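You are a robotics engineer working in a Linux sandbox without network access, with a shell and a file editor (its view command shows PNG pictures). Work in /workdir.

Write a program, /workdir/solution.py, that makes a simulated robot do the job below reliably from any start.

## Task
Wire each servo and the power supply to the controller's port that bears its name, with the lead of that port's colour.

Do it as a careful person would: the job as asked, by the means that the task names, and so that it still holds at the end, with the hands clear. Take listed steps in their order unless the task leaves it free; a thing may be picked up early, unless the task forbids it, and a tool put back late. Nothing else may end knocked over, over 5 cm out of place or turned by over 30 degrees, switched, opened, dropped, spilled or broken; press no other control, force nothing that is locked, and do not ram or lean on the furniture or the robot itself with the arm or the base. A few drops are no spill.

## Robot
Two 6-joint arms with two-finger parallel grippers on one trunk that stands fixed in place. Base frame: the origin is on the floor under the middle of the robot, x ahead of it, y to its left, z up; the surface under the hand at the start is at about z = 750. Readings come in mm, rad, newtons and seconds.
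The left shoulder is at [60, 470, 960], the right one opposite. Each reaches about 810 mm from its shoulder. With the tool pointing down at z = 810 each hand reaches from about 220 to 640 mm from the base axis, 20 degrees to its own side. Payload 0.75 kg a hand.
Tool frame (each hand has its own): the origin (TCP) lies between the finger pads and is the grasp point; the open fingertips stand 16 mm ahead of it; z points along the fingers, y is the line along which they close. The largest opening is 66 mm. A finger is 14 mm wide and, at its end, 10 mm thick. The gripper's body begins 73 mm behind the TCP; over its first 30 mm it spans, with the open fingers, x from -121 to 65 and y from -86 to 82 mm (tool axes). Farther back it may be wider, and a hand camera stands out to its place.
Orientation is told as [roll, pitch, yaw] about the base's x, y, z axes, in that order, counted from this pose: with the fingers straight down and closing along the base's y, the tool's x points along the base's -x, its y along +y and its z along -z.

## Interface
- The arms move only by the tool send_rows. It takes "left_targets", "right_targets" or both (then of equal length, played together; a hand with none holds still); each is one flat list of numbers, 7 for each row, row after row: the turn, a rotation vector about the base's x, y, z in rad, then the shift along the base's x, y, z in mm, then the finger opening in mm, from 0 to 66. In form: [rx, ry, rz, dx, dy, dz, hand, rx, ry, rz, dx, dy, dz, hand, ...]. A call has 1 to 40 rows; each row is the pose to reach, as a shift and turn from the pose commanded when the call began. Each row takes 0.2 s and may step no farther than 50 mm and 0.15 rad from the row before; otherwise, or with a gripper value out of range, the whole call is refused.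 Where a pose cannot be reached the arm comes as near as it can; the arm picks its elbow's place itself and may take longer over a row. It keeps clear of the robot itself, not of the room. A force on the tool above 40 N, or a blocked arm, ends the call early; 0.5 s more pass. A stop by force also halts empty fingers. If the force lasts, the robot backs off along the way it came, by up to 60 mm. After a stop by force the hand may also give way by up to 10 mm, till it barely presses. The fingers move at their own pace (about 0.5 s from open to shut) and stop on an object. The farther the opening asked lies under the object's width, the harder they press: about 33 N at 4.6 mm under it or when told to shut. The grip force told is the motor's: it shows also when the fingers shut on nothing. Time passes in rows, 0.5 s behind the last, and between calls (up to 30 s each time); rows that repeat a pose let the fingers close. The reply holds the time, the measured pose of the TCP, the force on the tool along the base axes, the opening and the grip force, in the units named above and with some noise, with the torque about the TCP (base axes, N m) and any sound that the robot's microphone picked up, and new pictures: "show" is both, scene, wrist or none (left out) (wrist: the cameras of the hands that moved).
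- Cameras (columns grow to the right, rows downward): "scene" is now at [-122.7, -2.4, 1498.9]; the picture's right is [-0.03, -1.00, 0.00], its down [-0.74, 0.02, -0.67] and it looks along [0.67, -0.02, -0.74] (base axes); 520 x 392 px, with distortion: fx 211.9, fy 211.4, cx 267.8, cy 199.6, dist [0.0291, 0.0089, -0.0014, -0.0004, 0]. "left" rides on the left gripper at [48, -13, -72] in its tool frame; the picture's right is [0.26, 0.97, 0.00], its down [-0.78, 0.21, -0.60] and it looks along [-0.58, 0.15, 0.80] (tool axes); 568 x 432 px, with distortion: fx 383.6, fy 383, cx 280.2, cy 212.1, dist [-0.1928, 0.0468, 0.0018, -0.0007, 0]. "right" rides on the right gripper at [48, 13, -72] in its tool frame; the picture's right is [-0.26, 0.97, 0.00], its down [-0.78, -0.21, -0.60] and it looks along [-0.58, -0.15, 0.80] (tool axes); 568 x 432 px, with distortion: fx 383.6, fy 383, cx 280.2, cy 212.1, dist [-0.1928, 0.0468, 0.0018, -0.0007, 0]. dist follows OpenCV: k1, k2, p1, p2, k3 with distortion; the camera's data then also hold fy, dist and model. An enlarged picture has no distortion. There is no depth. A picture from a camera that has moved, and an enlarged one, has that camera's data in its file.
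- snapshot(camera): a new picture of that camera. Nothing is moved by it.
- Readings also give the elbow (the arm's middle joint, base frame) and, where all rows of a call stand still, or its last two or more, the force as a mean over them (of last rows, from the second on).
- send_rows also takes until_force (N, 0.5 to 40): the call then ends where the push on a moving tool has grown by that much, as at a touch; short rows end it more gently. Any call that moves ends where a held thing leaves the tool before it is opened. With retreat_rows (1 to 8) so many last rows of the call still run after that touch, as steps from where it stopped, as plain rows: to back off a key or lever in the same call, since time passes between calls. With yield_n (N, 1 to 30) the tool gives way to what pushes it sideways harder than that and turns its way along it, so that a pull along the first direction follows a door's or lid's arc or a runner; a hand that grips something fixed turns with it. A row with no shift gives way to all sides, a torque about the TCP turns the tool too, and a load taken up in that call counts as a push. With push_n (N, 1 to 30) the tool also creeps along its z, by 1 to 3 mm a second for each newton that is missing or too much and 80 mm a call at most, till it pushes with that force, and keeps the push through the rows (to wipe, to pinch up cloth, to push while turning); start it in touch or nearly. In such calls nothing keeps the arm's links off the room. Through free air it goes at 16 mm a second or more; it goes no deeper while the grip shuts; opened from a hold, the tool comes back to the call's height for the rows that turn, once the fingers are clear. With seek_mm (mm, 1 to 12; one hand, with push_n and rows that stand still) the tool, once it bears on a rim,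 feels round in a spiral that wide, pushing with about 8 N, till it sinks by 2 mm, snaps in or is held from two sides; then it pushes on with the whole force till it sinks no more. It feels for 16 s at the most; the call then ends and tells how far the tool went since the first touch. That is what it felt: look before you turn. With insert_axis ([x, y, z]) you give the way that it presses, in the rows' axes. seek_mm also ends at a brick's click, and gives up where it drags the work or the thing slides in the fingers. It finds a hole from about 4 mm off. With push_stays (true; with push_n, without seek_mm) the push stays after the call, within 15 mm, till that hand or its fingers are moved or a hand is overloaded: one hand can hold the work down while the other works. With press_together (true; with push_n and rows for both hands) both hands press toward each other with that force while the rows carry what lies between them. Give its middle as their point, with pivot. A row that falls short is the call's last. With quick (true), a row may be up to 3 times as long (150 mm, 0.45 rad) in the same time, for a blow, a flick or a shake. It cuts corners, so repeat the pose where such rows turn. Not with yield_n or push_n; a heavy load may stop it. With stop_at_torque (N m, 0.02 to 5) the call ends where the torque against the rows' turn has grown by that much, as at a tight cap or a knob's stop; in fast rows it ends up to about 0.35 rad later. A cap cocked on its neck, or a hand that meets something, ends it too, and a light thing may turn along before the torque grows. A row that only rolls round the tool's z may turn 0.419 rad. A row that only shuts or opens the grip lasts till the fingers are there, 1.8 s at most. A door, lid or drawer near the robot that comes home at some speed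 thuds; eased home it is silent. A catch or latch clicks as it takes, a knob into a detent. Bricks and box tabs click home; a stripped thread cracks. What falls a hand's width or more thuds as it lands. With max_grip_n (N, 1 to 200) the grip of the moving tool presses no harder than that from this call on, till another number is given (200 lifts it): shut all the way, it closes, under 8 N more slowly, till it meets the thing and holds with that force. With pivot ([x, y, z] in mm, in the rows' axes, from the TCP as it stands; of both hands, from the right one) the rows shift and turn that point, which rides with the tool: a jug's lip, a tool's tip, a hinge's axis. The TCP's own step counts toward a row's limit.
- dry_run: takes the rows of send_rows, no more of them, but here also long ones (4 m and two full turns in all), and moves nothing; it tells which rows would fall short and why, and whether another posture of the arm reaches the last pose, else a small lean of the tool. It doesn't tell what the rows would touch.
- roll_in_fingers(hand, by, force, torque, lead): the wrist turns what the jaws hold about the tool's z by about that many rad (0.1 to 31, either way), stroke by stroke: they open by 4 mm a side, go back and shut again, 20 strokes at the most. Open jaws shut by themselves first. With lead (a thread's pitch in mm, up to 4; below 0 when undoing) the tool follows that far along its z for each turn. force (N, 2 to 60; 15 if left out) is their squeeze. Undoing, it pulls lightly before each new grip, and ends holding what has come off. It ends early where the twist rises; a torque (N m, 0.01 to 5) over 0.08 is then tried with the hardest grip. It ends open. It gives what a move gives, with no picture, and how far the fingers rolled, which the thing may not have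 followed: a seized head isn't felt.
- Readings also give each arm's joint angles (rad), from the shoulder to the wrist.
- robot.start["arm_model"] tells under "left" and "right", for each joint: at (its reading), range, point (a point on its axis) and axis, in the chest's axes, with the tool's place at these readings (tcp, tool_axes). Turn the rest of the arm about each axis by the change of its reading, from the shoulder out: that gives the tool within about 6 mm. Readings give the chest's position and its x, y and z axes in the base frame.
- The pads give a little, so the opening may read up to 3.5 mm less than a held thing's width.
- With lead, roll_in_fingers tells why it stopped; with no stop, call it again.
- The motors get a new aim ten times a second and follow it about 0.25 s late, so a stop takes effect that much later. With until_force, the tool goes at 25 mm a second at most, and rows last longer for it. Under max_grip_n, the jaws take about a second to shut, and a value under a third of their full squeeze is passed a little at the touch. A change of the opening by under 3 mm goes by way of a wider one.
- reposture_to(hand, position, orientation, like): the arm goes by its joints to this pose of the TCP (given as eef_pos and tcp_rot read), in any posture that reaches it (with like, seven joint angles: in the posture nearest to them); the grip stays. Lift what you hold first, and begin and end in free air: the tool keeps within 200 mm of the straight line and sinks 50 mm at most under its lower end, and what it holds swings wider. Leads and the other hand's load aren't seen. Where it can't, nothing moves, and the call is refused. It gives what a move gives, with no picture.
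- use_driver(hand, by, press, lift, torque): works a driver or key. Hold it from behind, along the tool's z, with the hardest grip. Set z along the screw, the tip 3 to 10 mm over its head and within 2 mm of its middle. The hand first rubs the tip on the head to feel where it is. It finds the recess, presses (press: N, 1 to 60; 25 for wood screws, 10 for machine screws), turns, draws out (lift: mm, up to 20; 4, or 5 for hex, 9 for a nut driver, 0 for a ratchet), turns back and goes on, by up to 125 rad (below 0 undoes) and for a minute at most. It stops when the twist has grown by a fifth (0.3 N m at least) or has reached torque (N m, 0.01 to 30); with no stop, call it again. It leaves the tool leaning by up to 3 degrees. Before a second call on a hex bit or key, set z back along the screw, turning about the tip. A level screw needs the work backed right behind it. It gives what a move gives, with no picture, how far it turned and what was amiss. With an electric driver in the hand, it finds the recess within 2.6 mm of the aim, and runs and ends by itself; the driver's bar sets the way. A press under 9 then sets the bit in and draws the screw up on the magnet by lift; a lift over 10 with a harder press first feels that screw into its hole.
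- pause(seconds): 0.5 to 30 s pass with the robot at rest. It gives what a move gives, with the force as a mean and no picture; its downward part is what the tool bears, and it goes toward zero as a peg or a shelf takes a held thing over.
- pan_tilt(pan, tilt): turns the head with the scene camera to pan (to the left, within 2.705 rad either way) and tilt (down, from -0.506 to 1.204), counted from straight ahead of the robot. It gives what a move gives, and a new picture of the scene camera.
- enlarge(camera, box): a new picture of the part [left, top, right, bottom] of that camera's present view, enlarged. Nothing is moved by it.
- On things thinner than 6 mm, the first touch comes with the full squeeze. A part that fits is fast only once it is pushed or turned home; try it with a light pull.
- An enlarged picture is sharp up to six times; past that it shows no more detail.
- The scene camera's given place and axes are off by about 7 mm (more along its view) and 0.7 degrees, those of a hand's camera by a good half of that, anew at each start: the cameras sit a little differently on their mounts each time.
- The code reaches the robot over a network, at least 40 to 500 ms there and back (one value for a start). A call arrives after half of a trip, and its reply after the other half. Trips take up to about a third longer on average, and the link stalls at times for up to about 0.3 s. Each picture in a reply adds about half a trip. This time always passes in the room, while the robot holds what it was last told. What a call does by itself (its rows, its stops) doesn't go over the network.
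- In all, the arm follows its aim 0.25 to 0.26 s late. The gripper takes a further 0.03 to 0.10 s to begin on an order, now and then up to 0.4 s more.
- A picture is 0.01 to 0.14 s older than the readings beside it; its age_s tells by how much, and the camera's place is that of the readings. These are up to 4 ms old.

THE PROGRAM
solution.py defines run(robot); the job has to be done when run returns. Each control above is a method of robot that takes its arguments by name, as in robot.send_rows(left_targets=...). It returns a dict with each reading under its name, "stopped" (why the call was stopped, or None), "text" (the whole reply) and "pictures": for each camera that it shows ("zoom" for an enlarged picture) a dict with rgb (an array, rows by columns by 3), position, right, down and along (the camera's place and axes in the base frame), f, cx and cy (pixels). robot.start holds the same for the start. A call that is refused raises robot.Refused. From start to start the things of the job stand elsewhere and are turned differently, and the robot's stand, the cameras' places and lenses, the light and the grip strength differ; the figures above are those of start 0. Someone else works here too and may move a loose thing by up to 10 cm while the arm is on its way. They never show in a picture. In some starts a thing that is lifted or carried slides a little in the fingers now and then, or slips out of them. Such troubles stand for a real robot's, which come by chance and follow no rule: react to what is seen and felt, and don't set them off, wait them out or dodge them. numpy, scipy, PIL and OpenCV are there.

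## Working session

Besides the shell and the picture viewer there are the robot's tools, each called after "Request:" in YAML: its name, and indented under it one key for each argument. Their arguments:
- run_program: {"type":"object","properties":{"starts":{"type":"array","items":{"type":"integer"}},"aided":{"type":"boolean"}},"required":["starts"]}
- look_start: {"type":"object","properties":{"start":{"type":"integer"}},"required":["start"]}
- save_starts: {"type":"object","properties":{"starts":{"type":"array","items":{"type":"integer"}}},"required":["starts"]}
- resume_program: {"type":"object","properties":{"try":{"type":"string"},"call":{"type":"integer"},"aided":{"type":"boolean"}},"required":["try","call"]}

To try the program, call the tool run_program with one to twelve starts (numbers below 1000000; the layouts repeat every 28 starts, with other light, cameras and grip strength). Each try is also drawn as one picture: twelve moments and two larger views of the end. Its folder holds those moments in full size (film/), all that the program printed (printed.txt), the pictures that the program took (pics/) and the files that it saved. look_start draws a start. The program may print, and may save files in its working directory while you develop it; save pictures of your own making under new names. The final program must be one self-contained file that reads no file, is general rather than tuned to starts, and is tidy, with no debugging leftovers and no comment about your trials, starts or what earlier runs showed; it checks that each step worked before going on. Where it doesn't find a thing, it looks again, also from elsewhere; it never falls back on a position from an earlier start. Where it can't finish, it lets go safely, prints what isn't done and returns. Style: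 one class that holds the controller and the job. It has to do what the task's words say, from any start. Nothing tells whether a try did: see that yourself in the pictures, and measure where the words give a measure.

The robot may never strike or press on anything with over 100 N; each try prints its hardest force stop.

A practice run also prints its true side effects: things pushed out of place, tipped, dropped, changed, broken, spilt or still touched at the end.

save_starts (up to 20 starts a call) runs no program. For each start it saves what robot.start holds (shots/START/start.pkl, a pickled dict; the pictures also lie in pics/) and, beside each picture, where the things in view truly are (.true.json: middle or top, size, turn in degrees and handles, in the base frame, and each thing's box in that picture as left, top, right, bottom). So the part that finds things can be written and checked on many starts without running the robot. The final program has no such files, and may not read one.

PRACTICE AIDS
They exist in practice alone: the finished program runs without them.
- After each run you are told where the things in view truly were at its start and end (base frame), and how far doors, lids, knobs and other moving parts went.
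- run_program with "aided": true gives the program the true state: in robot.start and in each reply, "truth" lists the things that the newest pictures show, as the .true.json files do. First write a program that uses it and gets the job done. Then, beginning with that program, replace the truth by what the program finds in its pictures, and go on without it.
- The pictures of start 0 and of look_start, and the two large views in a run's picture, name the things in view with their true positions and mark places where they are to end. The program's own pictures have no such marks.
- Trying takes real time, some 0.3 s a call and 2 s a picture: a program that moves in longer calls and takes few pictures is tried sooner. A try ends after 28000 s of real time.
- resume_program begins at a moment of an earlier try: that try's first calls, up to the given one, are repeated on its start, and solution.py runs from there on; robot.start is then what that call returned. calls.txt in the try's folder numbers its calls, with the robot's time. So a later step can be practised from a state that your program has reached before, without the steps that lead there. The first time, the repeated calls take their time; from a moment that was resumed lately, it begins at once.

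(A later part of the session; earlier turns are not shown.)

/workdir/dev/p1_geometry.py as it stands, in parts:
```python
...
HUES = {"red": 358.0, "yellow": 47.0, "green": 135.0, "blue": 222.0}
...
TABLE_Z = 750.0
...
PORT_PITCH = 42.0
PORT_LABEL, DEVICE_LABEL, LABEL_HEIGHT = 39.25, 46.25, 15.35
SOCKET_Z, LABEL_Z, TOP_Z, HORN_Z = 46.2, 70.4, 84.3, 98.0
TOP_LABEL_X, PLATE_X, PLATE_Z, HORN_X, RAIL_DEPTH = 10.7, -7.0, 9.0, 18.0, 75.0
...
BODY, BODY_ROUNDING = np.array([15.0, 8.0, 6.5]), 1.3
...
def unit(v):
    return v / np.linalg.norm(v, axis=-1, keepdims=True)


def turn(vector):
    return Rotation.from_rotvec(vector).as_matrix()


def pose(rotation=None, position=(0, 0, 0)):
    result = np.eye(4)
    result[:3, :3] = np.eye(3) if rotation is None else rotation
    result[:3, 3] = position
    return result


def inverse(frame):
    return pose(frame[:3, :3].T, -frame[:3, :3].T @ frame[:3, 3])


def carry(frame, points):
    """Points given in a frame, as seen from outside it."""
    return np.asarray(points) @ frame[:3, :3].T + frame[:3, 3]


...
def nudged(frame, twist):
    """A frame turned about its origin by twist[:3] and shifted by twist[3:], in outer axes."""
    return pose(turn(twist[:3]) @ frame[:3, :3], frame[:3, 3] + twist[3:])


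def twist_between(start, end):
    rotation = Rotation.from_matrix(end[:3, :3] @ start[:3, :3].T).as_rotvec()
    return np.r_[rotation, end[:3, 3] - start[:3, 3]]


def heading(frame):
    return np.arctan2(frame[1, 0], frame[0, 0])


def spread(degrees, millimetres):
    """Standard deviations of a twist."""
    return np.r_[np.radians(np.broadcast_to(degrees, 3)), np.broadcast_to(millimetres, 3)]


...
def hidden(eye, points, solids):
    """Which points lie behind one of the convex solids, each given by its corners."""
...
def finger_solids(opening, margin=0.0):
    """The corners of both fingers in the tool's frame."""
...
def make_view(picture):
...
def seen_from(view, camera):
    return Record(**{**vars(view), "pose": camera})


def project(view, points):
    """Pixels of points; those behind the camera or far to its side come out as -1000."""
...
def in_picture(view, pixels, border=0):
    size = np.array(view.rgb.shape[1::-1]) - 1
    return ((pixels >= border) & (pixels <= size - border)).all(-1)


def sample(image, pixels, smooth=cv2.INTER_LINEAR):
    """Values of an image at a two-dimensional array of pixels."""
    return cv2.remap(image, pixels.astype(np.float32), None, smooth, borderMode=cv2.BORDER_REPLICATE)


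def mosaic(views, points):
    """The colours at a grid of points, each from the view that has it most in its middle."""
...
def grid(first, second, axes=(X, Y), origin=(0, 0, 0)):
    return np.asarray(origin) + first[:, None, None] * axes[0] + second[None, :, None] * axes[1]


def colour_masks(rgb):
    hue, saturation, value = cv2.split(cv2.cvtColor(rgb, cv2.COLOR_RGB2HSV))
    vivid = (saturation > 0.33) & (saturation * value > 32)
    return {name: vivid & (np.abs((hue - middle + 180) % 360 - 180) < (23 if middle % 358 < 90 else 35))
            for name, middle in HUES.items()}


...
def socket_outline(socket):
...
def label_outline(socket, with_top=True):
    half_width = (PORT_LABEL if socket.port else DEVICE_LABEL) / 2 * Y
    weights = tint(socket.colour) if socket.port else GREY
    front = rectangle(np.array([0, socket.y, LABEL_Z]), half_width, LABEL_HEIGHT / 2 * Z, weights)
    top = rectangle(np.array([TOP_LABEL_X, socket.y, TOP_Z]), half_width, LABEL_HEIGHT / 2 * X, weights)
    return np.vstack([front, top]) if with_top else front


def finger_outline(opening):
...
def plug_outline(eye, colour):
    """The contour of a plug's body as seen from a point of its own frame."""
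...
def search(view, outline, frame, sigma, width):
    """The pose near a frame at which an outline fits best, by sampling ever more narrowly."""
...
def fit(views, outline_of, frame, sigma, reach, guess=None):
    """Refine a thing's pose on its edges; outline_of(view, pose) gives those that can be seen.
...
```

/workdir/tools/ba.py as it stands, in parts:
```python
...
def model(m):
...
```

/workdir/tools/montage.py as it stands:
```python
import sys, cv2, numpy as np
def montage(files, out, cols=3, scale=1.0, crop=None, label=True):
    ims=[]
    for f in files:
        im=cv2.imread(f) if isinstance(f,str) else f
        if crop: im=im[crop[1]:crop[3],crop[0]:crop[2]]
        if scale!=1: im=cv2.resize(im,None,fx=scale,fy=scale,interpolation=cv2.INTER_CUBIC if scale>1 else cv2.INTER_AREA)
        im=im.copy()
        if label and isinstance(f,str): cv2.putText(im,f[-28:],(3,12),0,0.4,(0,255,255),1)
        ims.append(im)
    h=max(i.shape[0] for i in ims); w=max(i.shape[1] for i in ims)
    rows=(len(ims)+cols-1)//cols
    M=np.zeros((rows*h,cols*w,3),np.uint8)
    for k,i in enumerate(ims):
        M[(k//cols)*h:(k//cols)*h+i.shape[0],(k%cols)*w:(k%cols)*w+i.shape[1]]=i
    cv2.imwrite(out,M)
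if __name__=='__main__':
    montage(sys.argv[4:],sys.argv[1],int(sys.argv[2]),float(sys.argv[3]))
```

```bash
cd /workdir && python3 - <<'E'
import pickle,sys
sys.path.insert(0,'tools')
from montage import montage
for run in ('004','005','006','007','008'):
    log=pickle.load(open(f'runs/{run}_start0/log.pkl','rb'))
    print(run,[(i,t,list(r['pictures']),[p['rgb'].shape[:2] for p in r['pictures'].values()]) for i,(t,r) in enumerate(log) if r.get('pictures')][:40])
log=pickle.load(open('runs/005_start0/log.pkl','rb'))
ims=[r['pictures'][list(r['pictures'])[0]]['rgb'][...,::-1] for t,r in log if t=='scene' and r['pictures']]
montage(ims,'view/m.png',3,1.0)
E
cat runs/006_start0/solution.py | tail -40
```

```text
004 [(3, '', ['left'], [(432, 568)]), (6, '', ['left'], [(432, 568)]), (7, '', ['zoom'], [(434, 568)]), (10, '', ['left'], [(432, 568)]), (11, '', ['zoom'], [(434, 568)]), (16, '', ['left'], [(432, 568)]), (17, '', ['zoom'], [(434, 568)]), (20, '', ['left'], [(432, 568)]), (21, '', ['zoom'], [(434, 568)]), (22, '', ['zoom'], [(392, 520)])]
005 [(2, 'scene', ['zoom'], [(392, 520)]), (3, 'scene', ['zoom'], [(392, 520)]), (4, 'scene', ['zoom'], [(392, 520)]), (5, 'scene', ['zoom'], [(392, 520)]), (8, 'finger', ['zoom'], [(392, 520)]), (13, 'finger', ['right'], [(432, 568)]), (16, 'finger', ['right'], [(432, 568)]), (18, 'finger', ['right'], [(432, 568)]), (21, 'rail', ['left'], [(432, 568)]), (23, 'rail', ['left'], [(432, 568)]), (25, 'rail', ['left'], [(432, 568)]), (27, 'rail', ['left'], [(432, 568)]), (29, 'rail', ['left'], [(432, 568)]), (31, 'rail', ['left'], [(432, 568)]), (33, 'rail', ['left'], [(432, 568)]), (35, 'rail', ['left'], [(432, 568)]), (38, 'rail', ['right'], [(432, 568)]), (40, 'rail', ['right'], [(432, 568)]), (42, 'rail', ['right'], [(432, 568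)]), (44, 'rail', ['right'], [(432, 568)]), (46, 'rail', ['right'], [(432, 568)]), (48, 'rail', ['right'], [(432, 568)]), (50, 'rail', ['right'], [(432, 568)]), (52, 'rail', ['right'], [(432, 568)])]
006 [(2, 'shape', ['zoom'], [(392, 520)]), (4, 'shape', ['zoom'], [(392, 520)]), (6, 'shape', ['zoom'], [(392, 520)]), (8, 'shape', ['zoom'], [(392, 520)]), (12, 'plug', ['left'], [(432, 568)]), (13, 'plug', ['zoom'], [(434, 568)]), (17, 'plug', ['left'], [(432, 568)]), (18, 'plug', ['zoom'], [(434, 568)]), (20, 'plug', ['left'], [(432, 568)]), (23, 'plug', ['left'], [(432, 568)]), (24, 'plug', ['zoom'], [(434, 568)]), (26, 'held', ['left'], [(432, 568)]), (27, 'held', ['zoom'], [(434, 568)]), (31, 'face', ['left'], [(432, 568)]), (36, 'face', ['left'], [(432, 568)]), (37, 'face', ['zoom'], [(434, 568)])]
007 [(4, '', ['left'], [(432, 568)]), (5, '', ['zoom'], [(434, 568)]), (7, '', ['left'], [(432, 568)]), (8, '', ['zoom'], [(434, 568)]), (10, '', ['left'], [(432, 568)]), (12, '', ['left'], [(432, 568)]), (14, '', ['left'], [(432, 568)])]
008 [(2, '', ['left'], [(432, 568)]), (5, '', ['left'], [(432, 568)]), (8, '', ['left'], [(432, 568)]), (9, '', ['left'], [(432, 568)]), (12, '', ['left'], [(432, 568)]), (15, '', ['left'], [(432, 568)]), (18, '', ['left'], [(432, 568)]), (21, '', ['left'], [(432, 568)]), (24, '', ['left'], [(432, 568)])]
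        for i in range(it):
            p0,Rc=s.pose(h)
            r=s.rel(h,np.array(p)-p0,Rot.from_matrix(R@Rc.T).as_rotvec(),g,**k)
        s.st(h,p)
        return r
    def st(s,h,t=''):
        r=s.last; print(h,t,'t',r['clock'],r[h+'_eef_pos'],r[h+'_tcp_rot'],'F',r[h+'_wrist_force'],'g',r[h+'_grip_width'],r[h+'_grasp_force'],'q',r[h+'_joint angles'],r['stopped'])
    def snap(s,c,tag=''):
        r=s.r.snapshot(camera=c); s.rec(tag,r); return r
    def zoom(s,c,box,tag=''):
        r=s.r.enlarge(camera=c,box=[int(b) for b in box]); s.rec(tag,r); return r
def pr(*a): print(*a,file=open('out.txt','a'))
B.st=lambda s,h,t='': pr(h,t,'t',s.last['clock'],s.last[h+'_eef_pos'],s.last[h+'_tcp_rot'],'F',s.last[h+'_wrist_force'],'g',s.last[h+'_grip_width'],s.last[h+'_grasp_force'],'q',s.last[h+'_joint angles'],s.last['stopped'])
import sys; sys.path.insert(0,'/workdir/tools')
from geo import project
def run(robot):
    b=B(robot)
    b.go('right',[300,-400,1000],rpy(0,0,0))
    P=np.array([330,130,1000.]); sc=robot.start['pictures']['scene']
    z=np.array([0.33,-0.94,0]); mid=P-z*70; v=mid-sc['position']; v/=np.linalg.norm(v); z-=v*(z@v); z/=np.linalg.norm(z)
    u=project(sc,mid)[0]; box=[u[0]-60,u[1]-45,u[0]+60,u[1]+45]
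    for x in (-v,-np.cross(z,v)):
        if x[0]>0: x=-x
        R=np.c_[x,np.cross(z,x),z]
        r=robot.reposture_to(hand='left',position=list(P),orientation=list(Rot.from_matrix(R@R0).as_euler('xyz'))); b.last=r; b.st('left')
        b.rel('left',g=66,hold=2); b.zoom('scene',box,'shape')
        b.rel('left',g=16,hold=2); b.zoom('scene',box,'shape')
    r=robot.reposture_to(hand='left',position=[330,200,950],orientation=[0,0,0],like=robot.start['left_joint angles']); b.last=r; b.st('left')
    pr(robot.dry_run(left_targets=[0,0,0,300,-300,0,30]))
    E=Rot.from_rotvec(np.radians([2,-1.5,-1.8])).as_matrix()
    R=E.T@rpy(0,-0.3,np.radians(76))
    b.go('left',[334,292,810],R,g=32,it=3); b.snap('left','plug'); b.zoom('left',[190,30,380,175],'plug')
    b.go('left',[334,292,775],R,it=3); b.snap('left','plug'); b.zoom('left',[190,90,380,235],'plug')
    r=b.rel('left',[0,0,-25],n=10,until_force=6); pr(r['text']); b.snap('left','plug')
    b.rel('left',[0,0,2],n=1,g=32); b.rel('left',g=0,n=1); b.st('left'); b.snap('left','plug'); b.zoom('left',[170,100,400,275],'plug')
    b.go('left',[334,292,830],R); b.snap('left','held'); b.zoom('left',[170,100,400,275],'held')
    R=E.T@rpy(0,-0.3,0)
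    b.go('left',[370,177,800],R,it=3); b.snap('left','face')
    b.go('left',[392,177,798],R,it=4); b.snap('left','face'); b.zoom('left',[170,130,400,305],'face')
    b.save()
```

View /workdir/view/m.png

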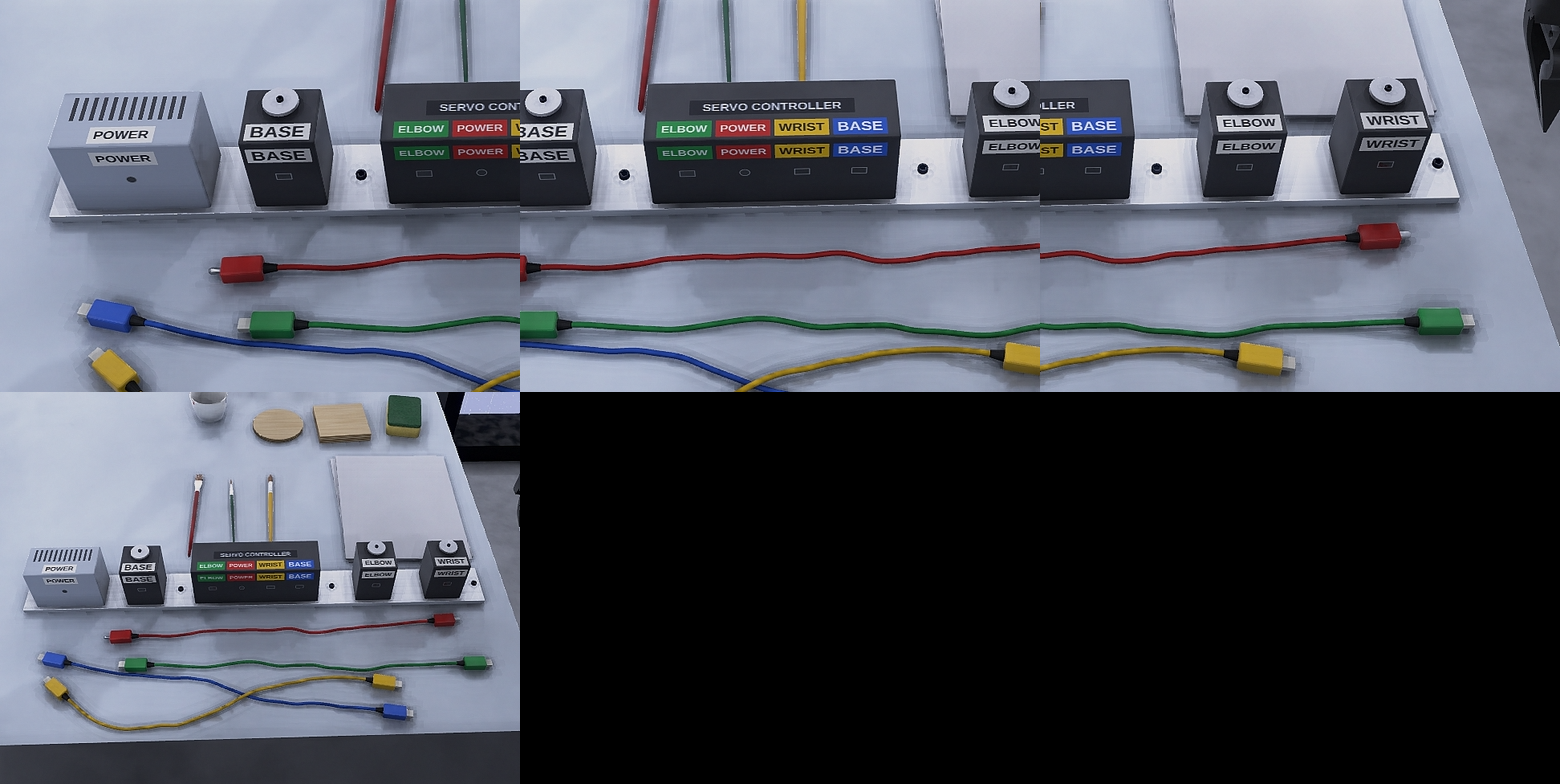

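```bash
cd /workdir && python3 - <<'E'
import pickle,glob,numpy as np
np.set_printoptions(precision=2,suppress=True,linewidth=170)
A=[];L=[]
for n in list(range(32))+[56,57,100,1001]:
    st=pickle.load(open(f'shots/{n}/start.pkl','rb')); sc=st['pictures']['scene']
    A.append([*st['left_eef_pos'],*st['right_eef_pos'],*st['left_tcp_rot'],*st['head pan, tilt'],sc['f'],*sc['position']])
    L.append((n,[np.median(st['pictures'][c]['rgb'][150:260,200:360].reshape(-1,3),0).astype(int).tolist() for c in('scene','left')]))
A=np.array(A); print(A.min(0)); print(A.max(0))
print(L)
E
python3 - <<'E'
import json,glob,numpy as np,cv2,sys
sys.path.insert(0,'/workdir/tools')
from montage import montage
import pickle
ims=[]
for n in range(28):
    st=pickle.load(open(f'/workdir/shots/{n}/start.pkl','rb'))
    sys.path.insert(0,'/workdir/dev')
    from p1_geometry import *
    v=make_view(st['pictures']['scene'])
    im=mosaic([v],grid(np.arange(660,170,-2.5),np.arange(560,-500,-2.5),origin=(0,0,756)))[...,::-1].astype(np.uint8).copy()
    cv2.putText(im,str(n),(3,15),0,0.5,(0,255,255),2); ims.append(im)
montage(ims,'/workdir/view/m.png',4,1.0)
E
```

```text
[ 267.3    77.8   999.2   261.7  -220.3   997.7     0.      0.01   -0.01   -0.34    0.69  191.9  -143.7   -24.   1475.9 ]
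[ 391.7   358.6  1130.1   379.7   -12.6  1081.2     0.02    0.02   -0.      0.44    1.15  267.6  -116.8    31.8  1511.4 ]
[(0, [[128, 135, 151], [194, 204, 230]]), (1, [[112, 124, 147], [158, 158, 174]]), (2, [[122, 135, 158], [188, 217, 248]]), (3, [[157, 127, 122], [131, 143, 160]]), (4, [[143, 163, 191], [128, 147, 179]]), (5, [[53, 63, 78], [100, 111, 136]]), (6, [[118, 136, 159], [124, 146, 178]]), (7, [[93, 107, 130], [120, 138, 166]]), (8, [[180, 190, 208], [172, 182, 220]]), (9, [[121, 129, 146], [146, 164, 192]]), (10, [[114, 125, 150], [145, 157, 183]]), (11, [[145, 164, 190], [131, 150, 173]]), (12, [[81, 93, 108], [122, 133, 159]]), (13, [[115, 131, 158], [148, 169, 198]]), (14, [[62, 71, 86], [190, 222, 239]]), (15, [[126, 144, 168], [157, 172, 198]]), (16, [[127, 132, 152], [179, 202, 235]]), (17, [[135, 150, 178], [134, 142, 167]]), (18, [[154, 169, 195], [174, 204, 251]]), (19, [[110, 128, 156], [162, 183, 214]]), (20, [[120, 129, 144], [208, 228, 254]]), (21, [[107, 118, 142], [127, 136, 158]]), (22, [[175, 198, 229], [168, 186, 222]]), (23, [[85, 96, 110], [191, 215, 240]]), (24, [[115, 127, 142], [126, 136, 157]]), (25, [[143, 157, 180], [189, 207, 227]]), (26, [[81, 94, 109], [132, 145, 170]]), (27, [[113, 120, 141], [155, 175, 211]]), (28, [[167, 178, 196], [177, 186, 206]]), (29, [[139, 153, 177], [139, 160, 194]]), (30, [[138, 153, 175], [211, 228, 253]]), (31, [[103, 116, 142], [91, 101, 118]]), (56, [[159, 182, 210], [212, 239, 253]]), (57, [[85, 97, 113], [130, 144, 166]]), (100, [[107, 117, 140], [208, 243, 255]]), (1001, [[146, 164, 198], [119, 125, 144]])]
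```

View /workdir/view/m.png

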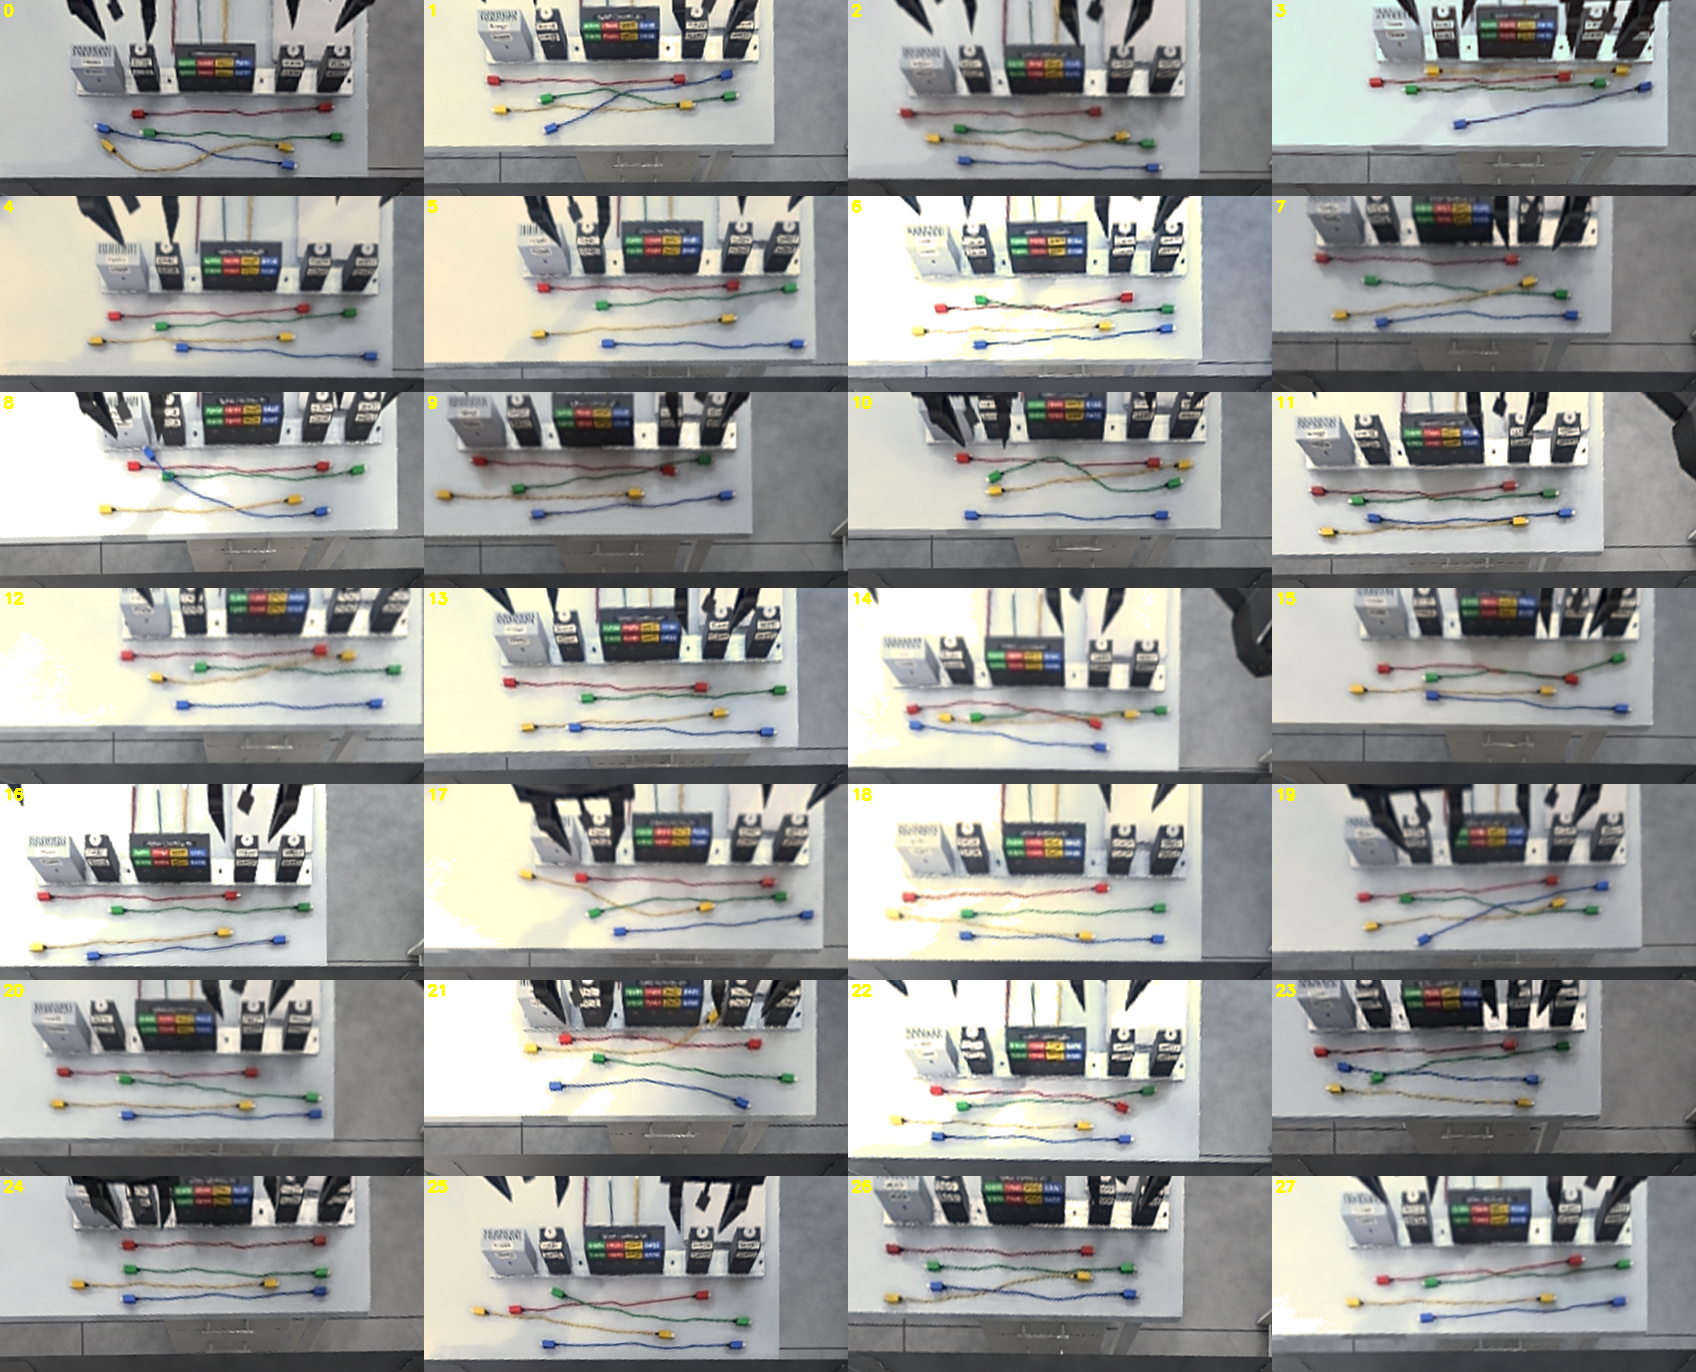

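```bash
cd /workdir && cat > dev/p2_scene.py <<'E'
from p1_geometry import *  # dev


# Finding the parts in pictures.

def find_controller(views):
    """The rail's pose in the base frame and the controller's ports, by their two rows of coloured labels."""
    step, best = 1.5, (0.35, None, None)
    xs, ys = np.arange(280, 740, step), np.arange(-450, 450, step)
    places = (np.arange(len(HUES)) - 1.5) * PORT_PITCH
    for yaw in np.radians(np.arange(-24, 25, 4)):
        table = pose(turn(yaw * Z), TABLE_Z * Z)
        rows = [colour_masks(mosaic(views, carry(table, grid(xs, ys, origin=origin))))
                for origin in ((TOP_LABEL_X, 0, TOP_Z), (0, 0, LABEL_Z))]
        cover = {colour: cv2.blur(sum(np.float32(row[colour]) for row in rows) / 2, (27, 9)) for colour in HUES}
        for order in permutations(HUES):
            score = sum(np.roll(cover[colour], -round(y / step), 1) for colour, y in zip(order, places)) / len(HUES)
            i, j = np.unravel_index(score.argmax(), score.shape)
            if score[i, j] > best[0]:
                best = score[i, j], table @ pose(None, (xs[i], ys[j], 0)), order
    if best[1] is None:
        return None, []
    return best[1], [Record(y=y, colour=colour, port=True, round=False, pale=False) for colour, y in zip(best[2], places)]


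def find_devices(views, ports):
    """For each port the socket of the device that bears its name, by matching the lettering of the labels."""
    step = 0.4
    ys, origin = np.arange(-480, 480, step), np.array([TOP_LABEL_X, 0, TOP_Z])
    band = mosaic(views, grid(np.arange(-12, 12, step), ys, origin=origin)).mean(-1)
    across, along = np.arange(-6.6, 6.7, step), np.arange(-22, 22.1, step)
    ys = ys[len(along) // 2:len(ys) - len(along) // 2]
    matches = []
    for port in ports:
        likeness = []
        for tall, wide in product((1.0, 1.08, 1.16), (1.12, 1.18)):
            label = mosaic(views, grid(across / tall, along / wide, origin=origin + port.y * Y))
            paper = np.median(label[[1, 2, -3, -2]].reshape(-1, 3), axis=0)
            ink = np.linalg.norm(label - paper, axis=-1).astype(np.float32)
            likeness.append(cv2.matchTemplate(-band, ink, cv2.TM_CCOEFF_NORMED).max(0))
        matches.append(np.max(likeness, 0) * (np.abs(ys) > 2.6 * PORT_PITCH))
    matches, devices = np.array(matches), []
    for _ in ports:
        name, at = np.unravel_index(matches.argmax(), matches.shape)
        if matches[name, at] < 0.55:
            return []
        face = mosaic(views, grid(np.arange(-18.0, 18), np.arange(22.0, 56), (Y, Z), ys[at] * Y))
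        devices.append(Record(y=ys[at], colour=ports[name].colour, port=False, round=False, pale=False,
                              shade=np.median(face), likeness=matches[name, at]))
        matches[name], matches[:, np.abs(ys - ys[at]) < DEVICE_LABEL] = 0, 0
    supply = max(devices, key=lambda device: device.shade)
    supply.pale = True
    for socket in devices + ports:
        socket.round = socket.colour == supply.colour
    return devices


def rail_outline(sockets, solids=()):
    """A function for fit that gives the sockets' and labels' edges, less those behind the solids."""
    def outline_of(view, frame):
        eye = carry(inverse(frame), view.pose[:3, 3])
        rows = [label_outline(socket, eye[2] - TOP_Z > 0.29 * (TOP_LABEL_X - eye[0])) for socket in sockets]
        rows = np.vstack(rows + [socket_outline(socket) for socket in sockets if not socket.taken])
        points = carry(frame, rows[:, :3])
        return rows[in_picture(view, project(view, points)) & ~hidden(view.pose[:3, 3], points, solids)]
    return outline_of


def body_outline(colour, solids=()):
    """A function for fit that gives a plug's contour, less what is behind the solids."""
    def outline_of(view, frame):
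        rows = plug_outline(carry(inverse(frame), view.pose[:3, 3]), colour)
        return rows[~hidden(view.pose[:3, 3], carry(frame, rows[:, :3]), solids)]
    return outline_of


def find_plugs(views, colour, xs, ys):
    """Rough poses of the plugs of a colour within a part of the table; xs and ys step by 1 mm."""
    mask = colour_masks(mosaic(views, grid(xs, ys, origin=BODY[2] * Z)))[colour].astype(np.uint8)
    solid = cv2.morphologyEx(cv2.morphologyEx(mask, cv2.MORPH_CLOSE, np.ones((2, 2))), cv2.MORPH_OPEN,
                             cv2.getStructuringElement(cv2.MORPH_ELLIPSE, (11, 11)))
    _, _, stats, middles = cv2.connectedComponentsWithStats(solid)
    plugs = []
    for area, (j, i) in zip(stats[1:, cv2.CC_STAT_AREA], middles[1:]):
        if area > 220:
            middle = np.array([xs[0] + i, ys[0] + j, BODY[2]])
            view = min(views, key=lambda view: np.abs(project(view, middle) / view.rgb.shape[1::-1] - 0.5).max())
            plugs.append(orient_plug(view, colour, middle))
    return plugs


def orient_plug(view, colour, middle):
    """Turn a plug about its middle till its body, its dark sleeve and its pale nose match the picture."""
    frames = np.array([pose(turn(yaw * Z), middle + (dx, dy, 0))
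                       for yaw, dx, dy in product(np.radians(np.arange(0, 360, 7.5)), (-2, 0, 2), (-2, 0, 2))])

    def colours(*ranges):
        points = np.einsum("fij,pj->fpi", frames[:, :3, :3], np.array(list(product(*ranges)))) + frames[:, None, :3, 3]
        return sample(view.rgb, project(view, points))

    def coloured(*ranges):
        return colour_masks(colours(*ranges))[colour].mean(1)

    body = coloured(np.linspace(-13, 13, 7), (-6, 0, 6), (-4, 5))
    beside = coloured(np.linspace(-12, 12, 7), (-15, 15), [0])
    sleeve, nose = (colours(side * np.linspace(19, 23, 5), (-1, 0, 1), [1]).max(-1).mean(1) for side in (-1, 1))
    cable = coloured(np.linspace(-34, -28, 4), (-2, 0, 2), [-1])
    score = 2 * body - beside + 0.3 * cable + (nose - sleeve) / np.median(view.rgb[::4, ::4].max(-1))
    return Record(colour=colour, pose=frames[score.argmax()], score=score.max(), view=view)


def fit_plug(view, colour, frame, sigma, solids=()):
    outline_of = body_outline(colour, solids)
    outline = outline_of(view, frame)
    guess = search(view, outline, frame, sigma, 2.0) if len(outline) else frame
    return fit([view], outline_of, frame, sigma, 1.5, guess)
E
cat > tools/common.py <<'E'
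import sys; sys.path.insert(0,'/workdir/tools'); sys.path.insert(0,'/workdir/dev')
import pickle,time,glob,json
from montage import montage
import numpy as np, cv2
np.set_printoptions(precision=2,suppress=True,linewidth=170)
def bgr(view,gamma=.75): return (255*(np.clip(view.rgb[...,::-1],0,255)/255)**gamma).astype(np.uint8).copy()
def draw(view,pts,im=None,col=(255,0,255),r=11):
    from p1_geometry import project
    if im is None: im=bgr(view)
    for u in project(view,pts): cv2.circle(im,(int(u[0]*16),int(u[1]*16)),r,col,-1,cv2.LINE_AA,4)
    return im
E
cat > tools/t8.py <<'E'
from common import *
from p2_scene import *
log=pickle.load(open('runs/005_start0/log.pkl','rb'))
V=[make_view(r['pictures']['zoom']) for t,r in log if t=='scene']
t0=time.time(); rail,ports=find_controller(V[3:]); print(rail[:3,3],heading(rail),[p.colour for p in ports],time.time()-t0)
for p in ports: p.taken=True
f=fit(V[:3],rail_outline(ports),rail,spread([.7,.7,3],8),3); print(f.pose,f.count,f.share)
W=[seen_from(v,inverse(f.pose)@v.pose) for v in V[:3]]
t0=time.time(); dev=find_devices(W,ports); print(dev,time.time()-t0)
tr=json.load(open('shots/0/pics/000_scene.true.json')); print(str(tr)[:600])
ims=[bgr(w) for w in W]
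for c in HUES:
    t0=time.time()
    for p in find_plugs(W,c,np.arange(-260,25.),np.arange(-420,460.)):
        g=fit_plug(p.view,c,p.pose,spread([3,3,8],[3,3,1]))
        print(c,p.pose[:3,3],round(np.degrees(heading(p.pose))),round(p.score,2),'|',g.pose[:3,3],round(np.degrees(heading(g.pose))),g.count,round(g.share,2),round(time.time()-t0,2))
        k=[w is p.view for w in W].index(True); draw(p.view,carry(g.pose,body_outline(c)(p.view,g.pose)[:,:3]),ims[k],r=6)
montage(ims,'view/m.png',3,1.0)
E
python3 tools/t8.py
```

```text
[425.5  19.5 750. ] 0.0 ['blue', 'yellow', 'red', 'green'] 2.2822959423065186
[[  1.    -0.     0.   429.01]
 [  0.     1.    -0.01  20.15]
 [ -0.     0.01   1.   745.62]
 [  0.     0.     0.     1.  ]] 780 1.0
[namespace(y=np.float64(-175.20000000001733), colour='green', port=False, round=False, pale=False, shade=np.float32(33.688293), likeness=np.float32(0.9133842)), namespace(y=np.float64(165.5999999999633), colour='blue', port=False, round=False, pale=False, shade=np.float32(31.952518), likeness=np.float32(0.9113978)), namespace(y=np.float64(275.999999999957), colour='red', port=False, round=True, pale=True, shade=np.float32(106.68068), likeness=np.float32(0.8917262)), namespace(y=np.float64(-279.6000000000114), colour='yellow', port=False, round=False, pale=False, shade=np.float32(30.300894), likeness=np.float32(0.89111906))] 0.24621129035949707
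{'time_s': 0.0, 'things': [{'name': 'green lead', 'centre': [318.0, -58.0, 753.0], 'corners': [[323.0, 154.0, 756.0], [323.0, 154.0, 756.0], [314.0, -270.0, 756.0], [314.0, -270.0, 756.0]], 'top_z': 757.0, 'box': [224, 240, 328, 243]}, {'name': 'green plug', 'centre': [324.0, 177.0, 756.0], 'size': [16.0, 13.0, 49.0], 'yaw': -1.0, 'tilt': 90, 'foot_top_z': [750.0, 763.0], 'box': [211, 239, 224, 244]}, {'name': 'green plug', 'centre': [314.0, -292.0, 756.0], 'size': [16.0, 13.0, 49.0], 'yaw': 179.0, 'tilt': 90, 'foot_top_z': [750.0, 763.0], 'box': [328, 239, 340, 243]}, {'name': 'red lead', 'ce
red [-53.9  194.87   6.5 ] 90 2.99 | [-52.79 194.83   6.54] 92 52 0.63 1.1
red [ -36.79 -274.78    6.5 ] -83 3.0 | [ -36.24 -274.45    6.45] -85 69 0.82 1.74
yellow [-136.77 -171.35    6.5 ] -105 3.22 | [-135.54 -171.94    6.53] -102 61 0.73 0.81
yellow [-133.51  269.67    6.5 ] 45 3.05 | [-134.56  268.56    6.32] 47 68 0.88 1.45
green [-110.38 -302.94    6.5 ] -90 3.0 | [-109.75 -302.06    6.42] -89 64 0.75 0.79
green [-100.67  167.09    6.5 ] 90 2.96 | [-100.43  166.84    6.44] 89 67 0.8 1.41
blue [-88.31 281.45   6.5 ] 75 3.25 | [-89.84 280.8    6.23] 74 87 1.0 0.88
```

```bash
cd /workdir && cat > dev/p3_arm.py <<'E'
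from p2_scene import *  # dev


# The arms. Their readings are off the true pose by an error that depends on the posture; it is
# learnt, as a Gaussian process, from pictures of the rail.

def joint_lines(model, angles):
    """A point on each turning joint's axis and the axis itself, in the chest's axes."""
    chain, lines = np.eye(4), []
    for point, axis, start, angle in zip(np.array(model["point"]), np.array(model["axis"]), model["at"], angles):
        if axis.any():
            lines.append((carry(chain, point), chain[:3, :3] @ unit(axis)))
            rotation = turn(unit(axis) * (angle - start))
            chain = chain @ pose(rotation, point - rotation @ point)
    return np.array(lines).transpose(1, 0, 2)


def error_causes(tool, points, axes):
    """As columns, the twists of the tool from the likely joint offsets, sag, and misplaced rail and camera."""
    tcp = tool[:3, 3]
    joints = np.r_[axes.T, np.cross(axes, tcp - points).T] * np.radians(1.5)
    levers = np.cross(axes, tcp - 100 * tool[:3, 2] - points)[:, 2] / [400, 400, 300, 100, 100, 100]
    rail = np.block([[np.eye(3), np.zeros((3, 3))], [np.cross(np.eye(3), tcp).T, np.eye(3)]])
    camera = np.kron(np.eye(2), tool[:3, :3])
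    return np.c_[joints, joints * levers, rail * spread((0.3, 0.3, 0.5), (8, 10, 2)), camera * spread(0.4, 1.5)]


def kinship(first, second):
    """The covariance of the errors in two postures."""
    nearness = np.exp(-np.sum((first.angles - second.angles) ** 2) / 0.5)
    return first.causes @ second.causes.T + nearness * np.diag(spread(0.3, 1.0) ** 2)


def expected_error(posture, lessons):
    """The error in a posture and its standard deviation, from lessons that hold a posture and a measured error."""
    own = kinship(posture, posture)
    if not lessons:
        return np.zeros(6), np.sqrt(np.diag(own))
    known = np.block([[kinship(a.posture, b.posture) + (a is b) * a.noise for b in lessons] for a in lessons])
    link = np.hstack([kinship(posture, lesson.posture) for lesson in lessons])
    gain = np.linalg.solve(known, link.T).T
    return gain @ np.concatenate([lesson.error for lesson in lessons]), np.sqrt(np.diag(own - gain @ link.T))
E
cat > tools/t9.py <<'E'
from common import *
from p3_arm import *
st=pickle.load(open('shots/0/start.pkl','rb'))
def mk(y,c,port,pale=False): return Record(y=y,colour=c,port=port,round=c=='red',pale=pale,taken=False)
S=[mk(63,'green',1),mk(21,'red',1),mk(-21,'yellow',1),mk(-63,'blue',1),mk(275.3,'red',0,True),mk(165,'blue',0),mk(-174.8,'green',0),mk(-279.4,'yellow',0)]
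def rd2pose(rd,h): return pose(Rotation.from_euler('xyz',rd[h+'_tcp_rot']).as_matrix()@TOOL_DOWN,rd[h+'_eef_pos'])
base=pose(None,[-429,-20,-750])
logs={r:pickle.load(open(f'runs/{r}_start0/log.pkl','rb')) for r in('005','006','009')}
print([k for k in logs['005'][21][1]])
out={}
for h,side in HANDS.items():
    nom=inverse(rd2pose(st,h))@make_view(st['pictures'][h]).pose; print(nom[:3,3]); nom[:3,3]=CAMERA_MOUNT*[1,side,1]
    items=[]
    for run in('009','005'):
        log=logs[run]
        for k,(t,r) in enumerate(log):
            if t.startswith('rail') and h in r['pictures']: items.append((make_view(r['pictures'][h]),log[k-1][1]))
    V=[]
    for v,rd in items[:3]:
        v=seen_from(v,nom); v.opening=rd[h+'_grip_width']; V.append(v)
    t0=time.time(); sg=spread(.3,4)
    g=search(V[0],finger_outline(66),np.eye(4),sg,2.0)
    f=fit(V,lambda v,fr:finger_outline(v.opening),np.eye(4),sg,1.5,g); mount=inverse(f.pose)@nom
    print(h,mount[:3,3],f.count,f.share,np.degrees(twist_between(nom,mount)[:3]),time.time()-t0)
    L=[]
    for v,rd in items:
        read=base@rd2pose(rd,h); P,A=joint_lines(st['arm_model'][h],rd[h+'_joint angles'])
        P=carry(base,P+rd['chest position']); post=Record(angles=np.array(rd[h+'_joint angles']),causes=error_causes(read,P,A@base[:3,:3].T))
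        e,sd=expected_error(post,L); tool=nudged(read,e); v=seen_from(v,tool@mount); piv=pose(None,tool[:3,3])
        o=rail_outline(S,[carry(tool,s) for s in finger_solids(66,1.0)])
        def outl(v,fr):
            rows=o(v,fr@inverse(piv)); rows[:,:3]-=piv[:3,3]; return rows
        sg=np.maximum(1.5*sd,spread(1,3)); g=search(v,outl(v,piv),piv,sg,3.5); f=fit([v],outl,piv,sg,2.5,g)
        true=inverse(f.pose@inverse(piv))@tool; err=twist_between(read,true)
        k=np.r_[[57.3]*3,1,1,1]
        print(true[:3,3].round(),f.count,round(f.share,2),err*k,'miss',(err-e)*k,'sd',sd*k)
        if f.share>.7 and np.abs((err-e)/np.hypot(sd,spread(.3,1))).max()<5: L.append(Record(posture=post,error=err,noise=np.linalg.inv(f.information+np.diag(spread(30,100)**-2.))+np.diag(spread(.1,.25)**2)))
    out[h]=L,mount
pickle.dump(out,open('view/L.pkl','wb'))
E
python3 tools/t9.py
```

```text
['stopped', 'text', 'taken', 'truth', 'pictures']
[ 49.69 -13.42 -72.94]
left [ 47.87 -16.33 -77.99] 240 0.975609756097561 [ 0.02 -0.14 -0.09] 0.7086479663848877
[-68. 268. 154.] 148 1.0 [ 1.96 -0.46 -2.14  2.89 12.22  0.05] miss [ 1.96 -0.46 -2.14  2.89 12.22  0.05] sd [ 2.11  2.86  2.35 15.13 15.17 15.59]
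[-53. 272.  89.] 148 1.0 [ 2.18  0.23 -2.66  4.    9.57  0.08] miss [ 0.2   0.8  -0.37  0.92  0.72 -0.9 ] sd [0.77 0.55 0.79 2.72 2.77 1.84]
[-67. 153. 145.] 149 1.0 [ 1.98 -0.83 -2.05  4.32 11.4  -0.72] miss [ 0.06 -0.12 -0.07 -0.93 -0.46 -1.07] sd [0.47 0.4  0.5  2.44 1.41 2.49]
[-52. 148.  83.] 162 1.0 [ 2.17 -0.39 -2.12  5.58  9.56 -0.7 ] miss [ 0.04  0.28  0.08  0.9   0.32 -0.76] sd [0.36 0.39 0.53 1.27 1.22 1.23]
[-65.  42. 142.] 288 1.0 [ 1.87 -1.22 -1.71  4.33 10.71 -1.23] miss [-0.01 -0.34  0.01 -1.61 -0.44  0.66] sd [0.41 0.38 0.45 1.49 1.23 1.71]
[-56.  40.  74.] 303 1.0 [ 2.03 -1.13 -2.08  5.04  9.67 -1.3 ] miss [ 0.   -0.1  -0.15 -0.34  0.09 -0.89] sd [0.31 0.36 0.42 1.08 0.98 1.02]
[-64. -54. 140.] 362 1.0 [ 1.67 -1.47 -0.87  3.17 12.7  -2.44] miss [-0.14 -0.3   0.06 -1.67  1.8  -0.22] sd [0.4  0.38 0.45 1.7  1.77 1.81]
[-59. -62.  65.] 181 1.0 [ 1.78 -1.1  -2.07  4.78 10.92 -0.57] miss [-0.1   0.39 -0.67  0.46  0.41  0.19] sd [0.32 0.37 0.34 1.19 1.06 1.13]
[ 48.23  12.41 -72.72]
right [ 42.87  10.98 -68.26] 192 0.7804878048780488 [-0.08 -0.14 -0.12] 0.6373226642608643
[-73.  12. 131.] 509 1.0 [ 3.2   1.38 -2.46 -0.56 14.81  3.1 ] miss [ 3.2   1.38 -2.46 -0.56 14.81  3.1 ] sd [ 3.29  2.37  2.24 16.72 15.84 28.41]
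[-73.  13. 131.] 510 1.0 [ 3.12  1.55 -2.46 -0.91 14.39  3.27] miss [-0.08  0.18 -0.02 -0.3  -0.44  0.17] sd [0.15 0.18 0.15 0.35 0.38 0.32]
[-73.  13. 131.] 510 1.0 [ 3.12  1.56 -2.47 -0.79 14.39  3.3 ] miss [-0.03  0.1  -0.01 -0.04 -0.22  0.11] sd [0.11 0.13 0.11 0.25 0.27 0.22]
[-71.  14. 135.] 510 1.0 [ 3.13  1.57 -2.34 -0.7  14.36  3.  ] miss [-0.01  0.08  0.08  0.05 -0.1  -0.29] sd [0.09 0.11 0.09 0.22 0.24 0.19]
[-72.  11. 126.] 504 1.0 [ 3.16  1.51 -2.45 -0.74 14.61  3.24] miss [0.03 0.02 0.01 0.01 0.07 0.19] sd [0.08 0.09 0.07 0.19 0.2  0.17]
[-71.  13. 132.] 504 1.0 [ 3.12  1.49 -2.48 -0.91 14.45  3.36] miss [-0.02 -0.02 -0.08 -0.16 -0.07  0.16] sd [0.07 0.08 0.07 0.17 0.19 0.15]
[-71.  12. 118.] 498 1.0 [ 3.17  1.51 -2.49 -0.66 14.58  3.13] miss [ 0.05  0.05 -0.02  0.1   0.09  0.15] sd [0.08 0.09 0.07 0.21 0.26 0.23]
[-73.  10. 131.] 509 1.0 [ 3.07  1.46 -2.47 -0.57 14.54  3.07] miss [-0.07 -0.05  0.01  0.16 -0.03 -0.15] sd [0.06 0.07 0.06 0.17 0.19 0.16]
[-45. -19.  54.] 233 1.0 [ 3.56  2.07 -2.37 -1.25 13.56  1.7 ] miss [ 0.23  0.61  0.56 -1.08  0.15  0.66] sd [0.5  0.47 0.53 2.07 1.81 1.52]
[-45. -19.  55.] 231 1.0 [ 3.5   2.17 -2.41 -1.56 13.48  1.07] miss [-0.03  0.36  0.06 -0.27 -0.1  -0.42] sd [0.13 0.27 0.23 0.3  0.3  0.3 ]
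[-45. -19.  55.] 231 1.0 [ 3.52  2.16 -2.4  -1.57 13.41  1.15] miss [ 0.01  0.2   0.04 -0.14 -0.12 -0.12] sd [0.1  0.22 0.17 0.22 0.22 0.23]
[-43. -16.  73.] 370 1.0 [ 3.47  2.23 -2.57 -0.82 13.78  0.76] miss [-0.06  0.15 -0.24  0.67  0.38 -0.56] sd [0.09 0.19 0.14 0.23 0.27 0.27]
[-47. -22.  53.] 229 1.0 [ 3.55  2.04 -2.41 -1.69 13.78  1.1 ] miss [ 0.05 -0.03  0.11 -0.37  0.19  0.03] sd [0.07 0.14 0.12 0.16 0.18 0.18]
[-48. -19.  69.] 379 1.0 [ 3.58  2.27 -2.46 -1.15 13.67  0.84] miss [ 0.07  0.12 -0.02  0.26  0.14 -0.21] sd [0.07 0.13 0.11 0.18 0.2  0.2 ]
[-46. -17.  55.] 240 1.0 [ 3.57  2.32 -2.38 -1.72 13.64  1.22] miss [ 0.06  0.2   0.11 -0.33 -0.    0.15] sd [0.06 0.11 0.09 0.14 0.14 0.15]
[-44. -20.  65.] 224 1.0 [ 3.53  2.16 -2.36 -1.59 13.74  1.03] miss [-0.02 -0.02  0.08 -0.25  0.19  0.01] sd [0.06 0.11 0.09 0.13 0.14 0.15]
[-99. -61. 140.] 324 1.0 [ 3.35  1.38 -2.36 -1.18 16.34 -0.47] miss [-0.07 -0.15 -0.14  1.56  1.79  0.29] sd [0.49 0.49 0.36 1.84 1.96 1.47]
[-87. -40. 153.] 331 1.0 [ 3.22  0.75 -2.68  0.98 17.61  2.47] miss [ 0.27 -0.22  0.03  0.12  1.05 -0.47] sd [0.38 0.43 0.29 1.43 1.32 1.04]
[ -86. -206.  161.] 694 0.97 [ 2.8   0.93 -3.56  4.02 12.21  3.16] miss [ 0.23  0.02 -0.21  0.52 -0.45 -0.69] sd [0.55 0.59 0.4  2.9  1.79 2.55]
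[ -73. -173.   69.] 102 1.0 [ 3.38  1.43 -3.05 -1.45 14.13  0.69] miss [-0.19  0.16  0.15 -0.86  0.23 -0.18] sd [0.37 0.34 0.35 1.47 1.41 1.39]
[ -69. -275.   65.] 102 1.0 [ 3.4   0.75 -3.24 -0.33 13.78  1.26] miss [ 0.04  0.22  0.17 -0.58 -0.05 -0.11] sd [0.31 0.34 0.35 1.2  0.99 1.02]
[-127. -103.  204.] 307 0.97 [ 3.04  1.45 -2.8  -0.41 15.62  2.58] miss [-0.01 -0.13 -0.04  0.16  0.38  0.18] sd [0.32 0.32 0.31 1.16 1.17 1.12]
[-73.  38. 145.] 92 0.21 [ 5.51  0.89 -1.87 -2.43 22.25  2.51] miss [ 2.4  -0.63  0.05 -2.21  7.6  -0.64] sd [0.26 0.27 0.27 0.95 1.01 0.92]
[-68.  30.  64.] 266 1.0 [ 1.75  3.14 -2.18 -5.04  5.68 -8.72] miss [-1.74  0.82 -0.16 -3.2  -7.87 -9.58] sd [0.19 0.21 0.2  0.68 0.62 0.67]
[-68. -80. 158.] 222 1.0 [ 2.98  1.4  -3.03 -0.32 15.01  2.8 ] miss [-0.17  0.1  -0.22 -0.63  0.01  0.04] sd [0.19 0.23 0.19 0.67 0.7  0.63]
[-59. -86.  93.] 178 1.0 [ 3.48  1.92 -2.83 -1.01 13.7   0.13] miss [-0.07 -0.11 -0.27  0.53  0.13 -0.04] sd [0.2  0.24 0.26 0.58 0.57 0.55]
[ -68. -203.  144.] 273 1.0 [ 3.01  0.61 -3.27  0.27 15.15  1.54] miss [-0.02  0.02  0.   -0.3   0.   -0.36] sd [0.27 0.3  0.26 0.96 0.92 0.87]
[ -60. -205.   91.] 199 1.0 [ 3.37  2.19 -3.13 -0.13 13.72  0.55] miss [-0.18  0.82 -0.16  1.45  0.14  0.31] sd [0.2  0.27 0.31 0.58 0.57 0.54]
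[ -71. -319.  143.] 143 1.0 [ 2.78 -0.09 -3.42  1.87 14.64  1.68] miss [-0.07 -0.07  0.04  0.5   0.06  0.45] sd [0.27 0.29 0.25 1.   0.87 0.87]
[ -53. -313.   90.] 128 1.0 [ 3.51  0.89 -2.85  0.9  13.41  0.11] miss [-0.02 -0.01  0.27  0.95  0.34 -0.72] sd [0.23 0.27 0.29 0.7  0.63 0.61]
```

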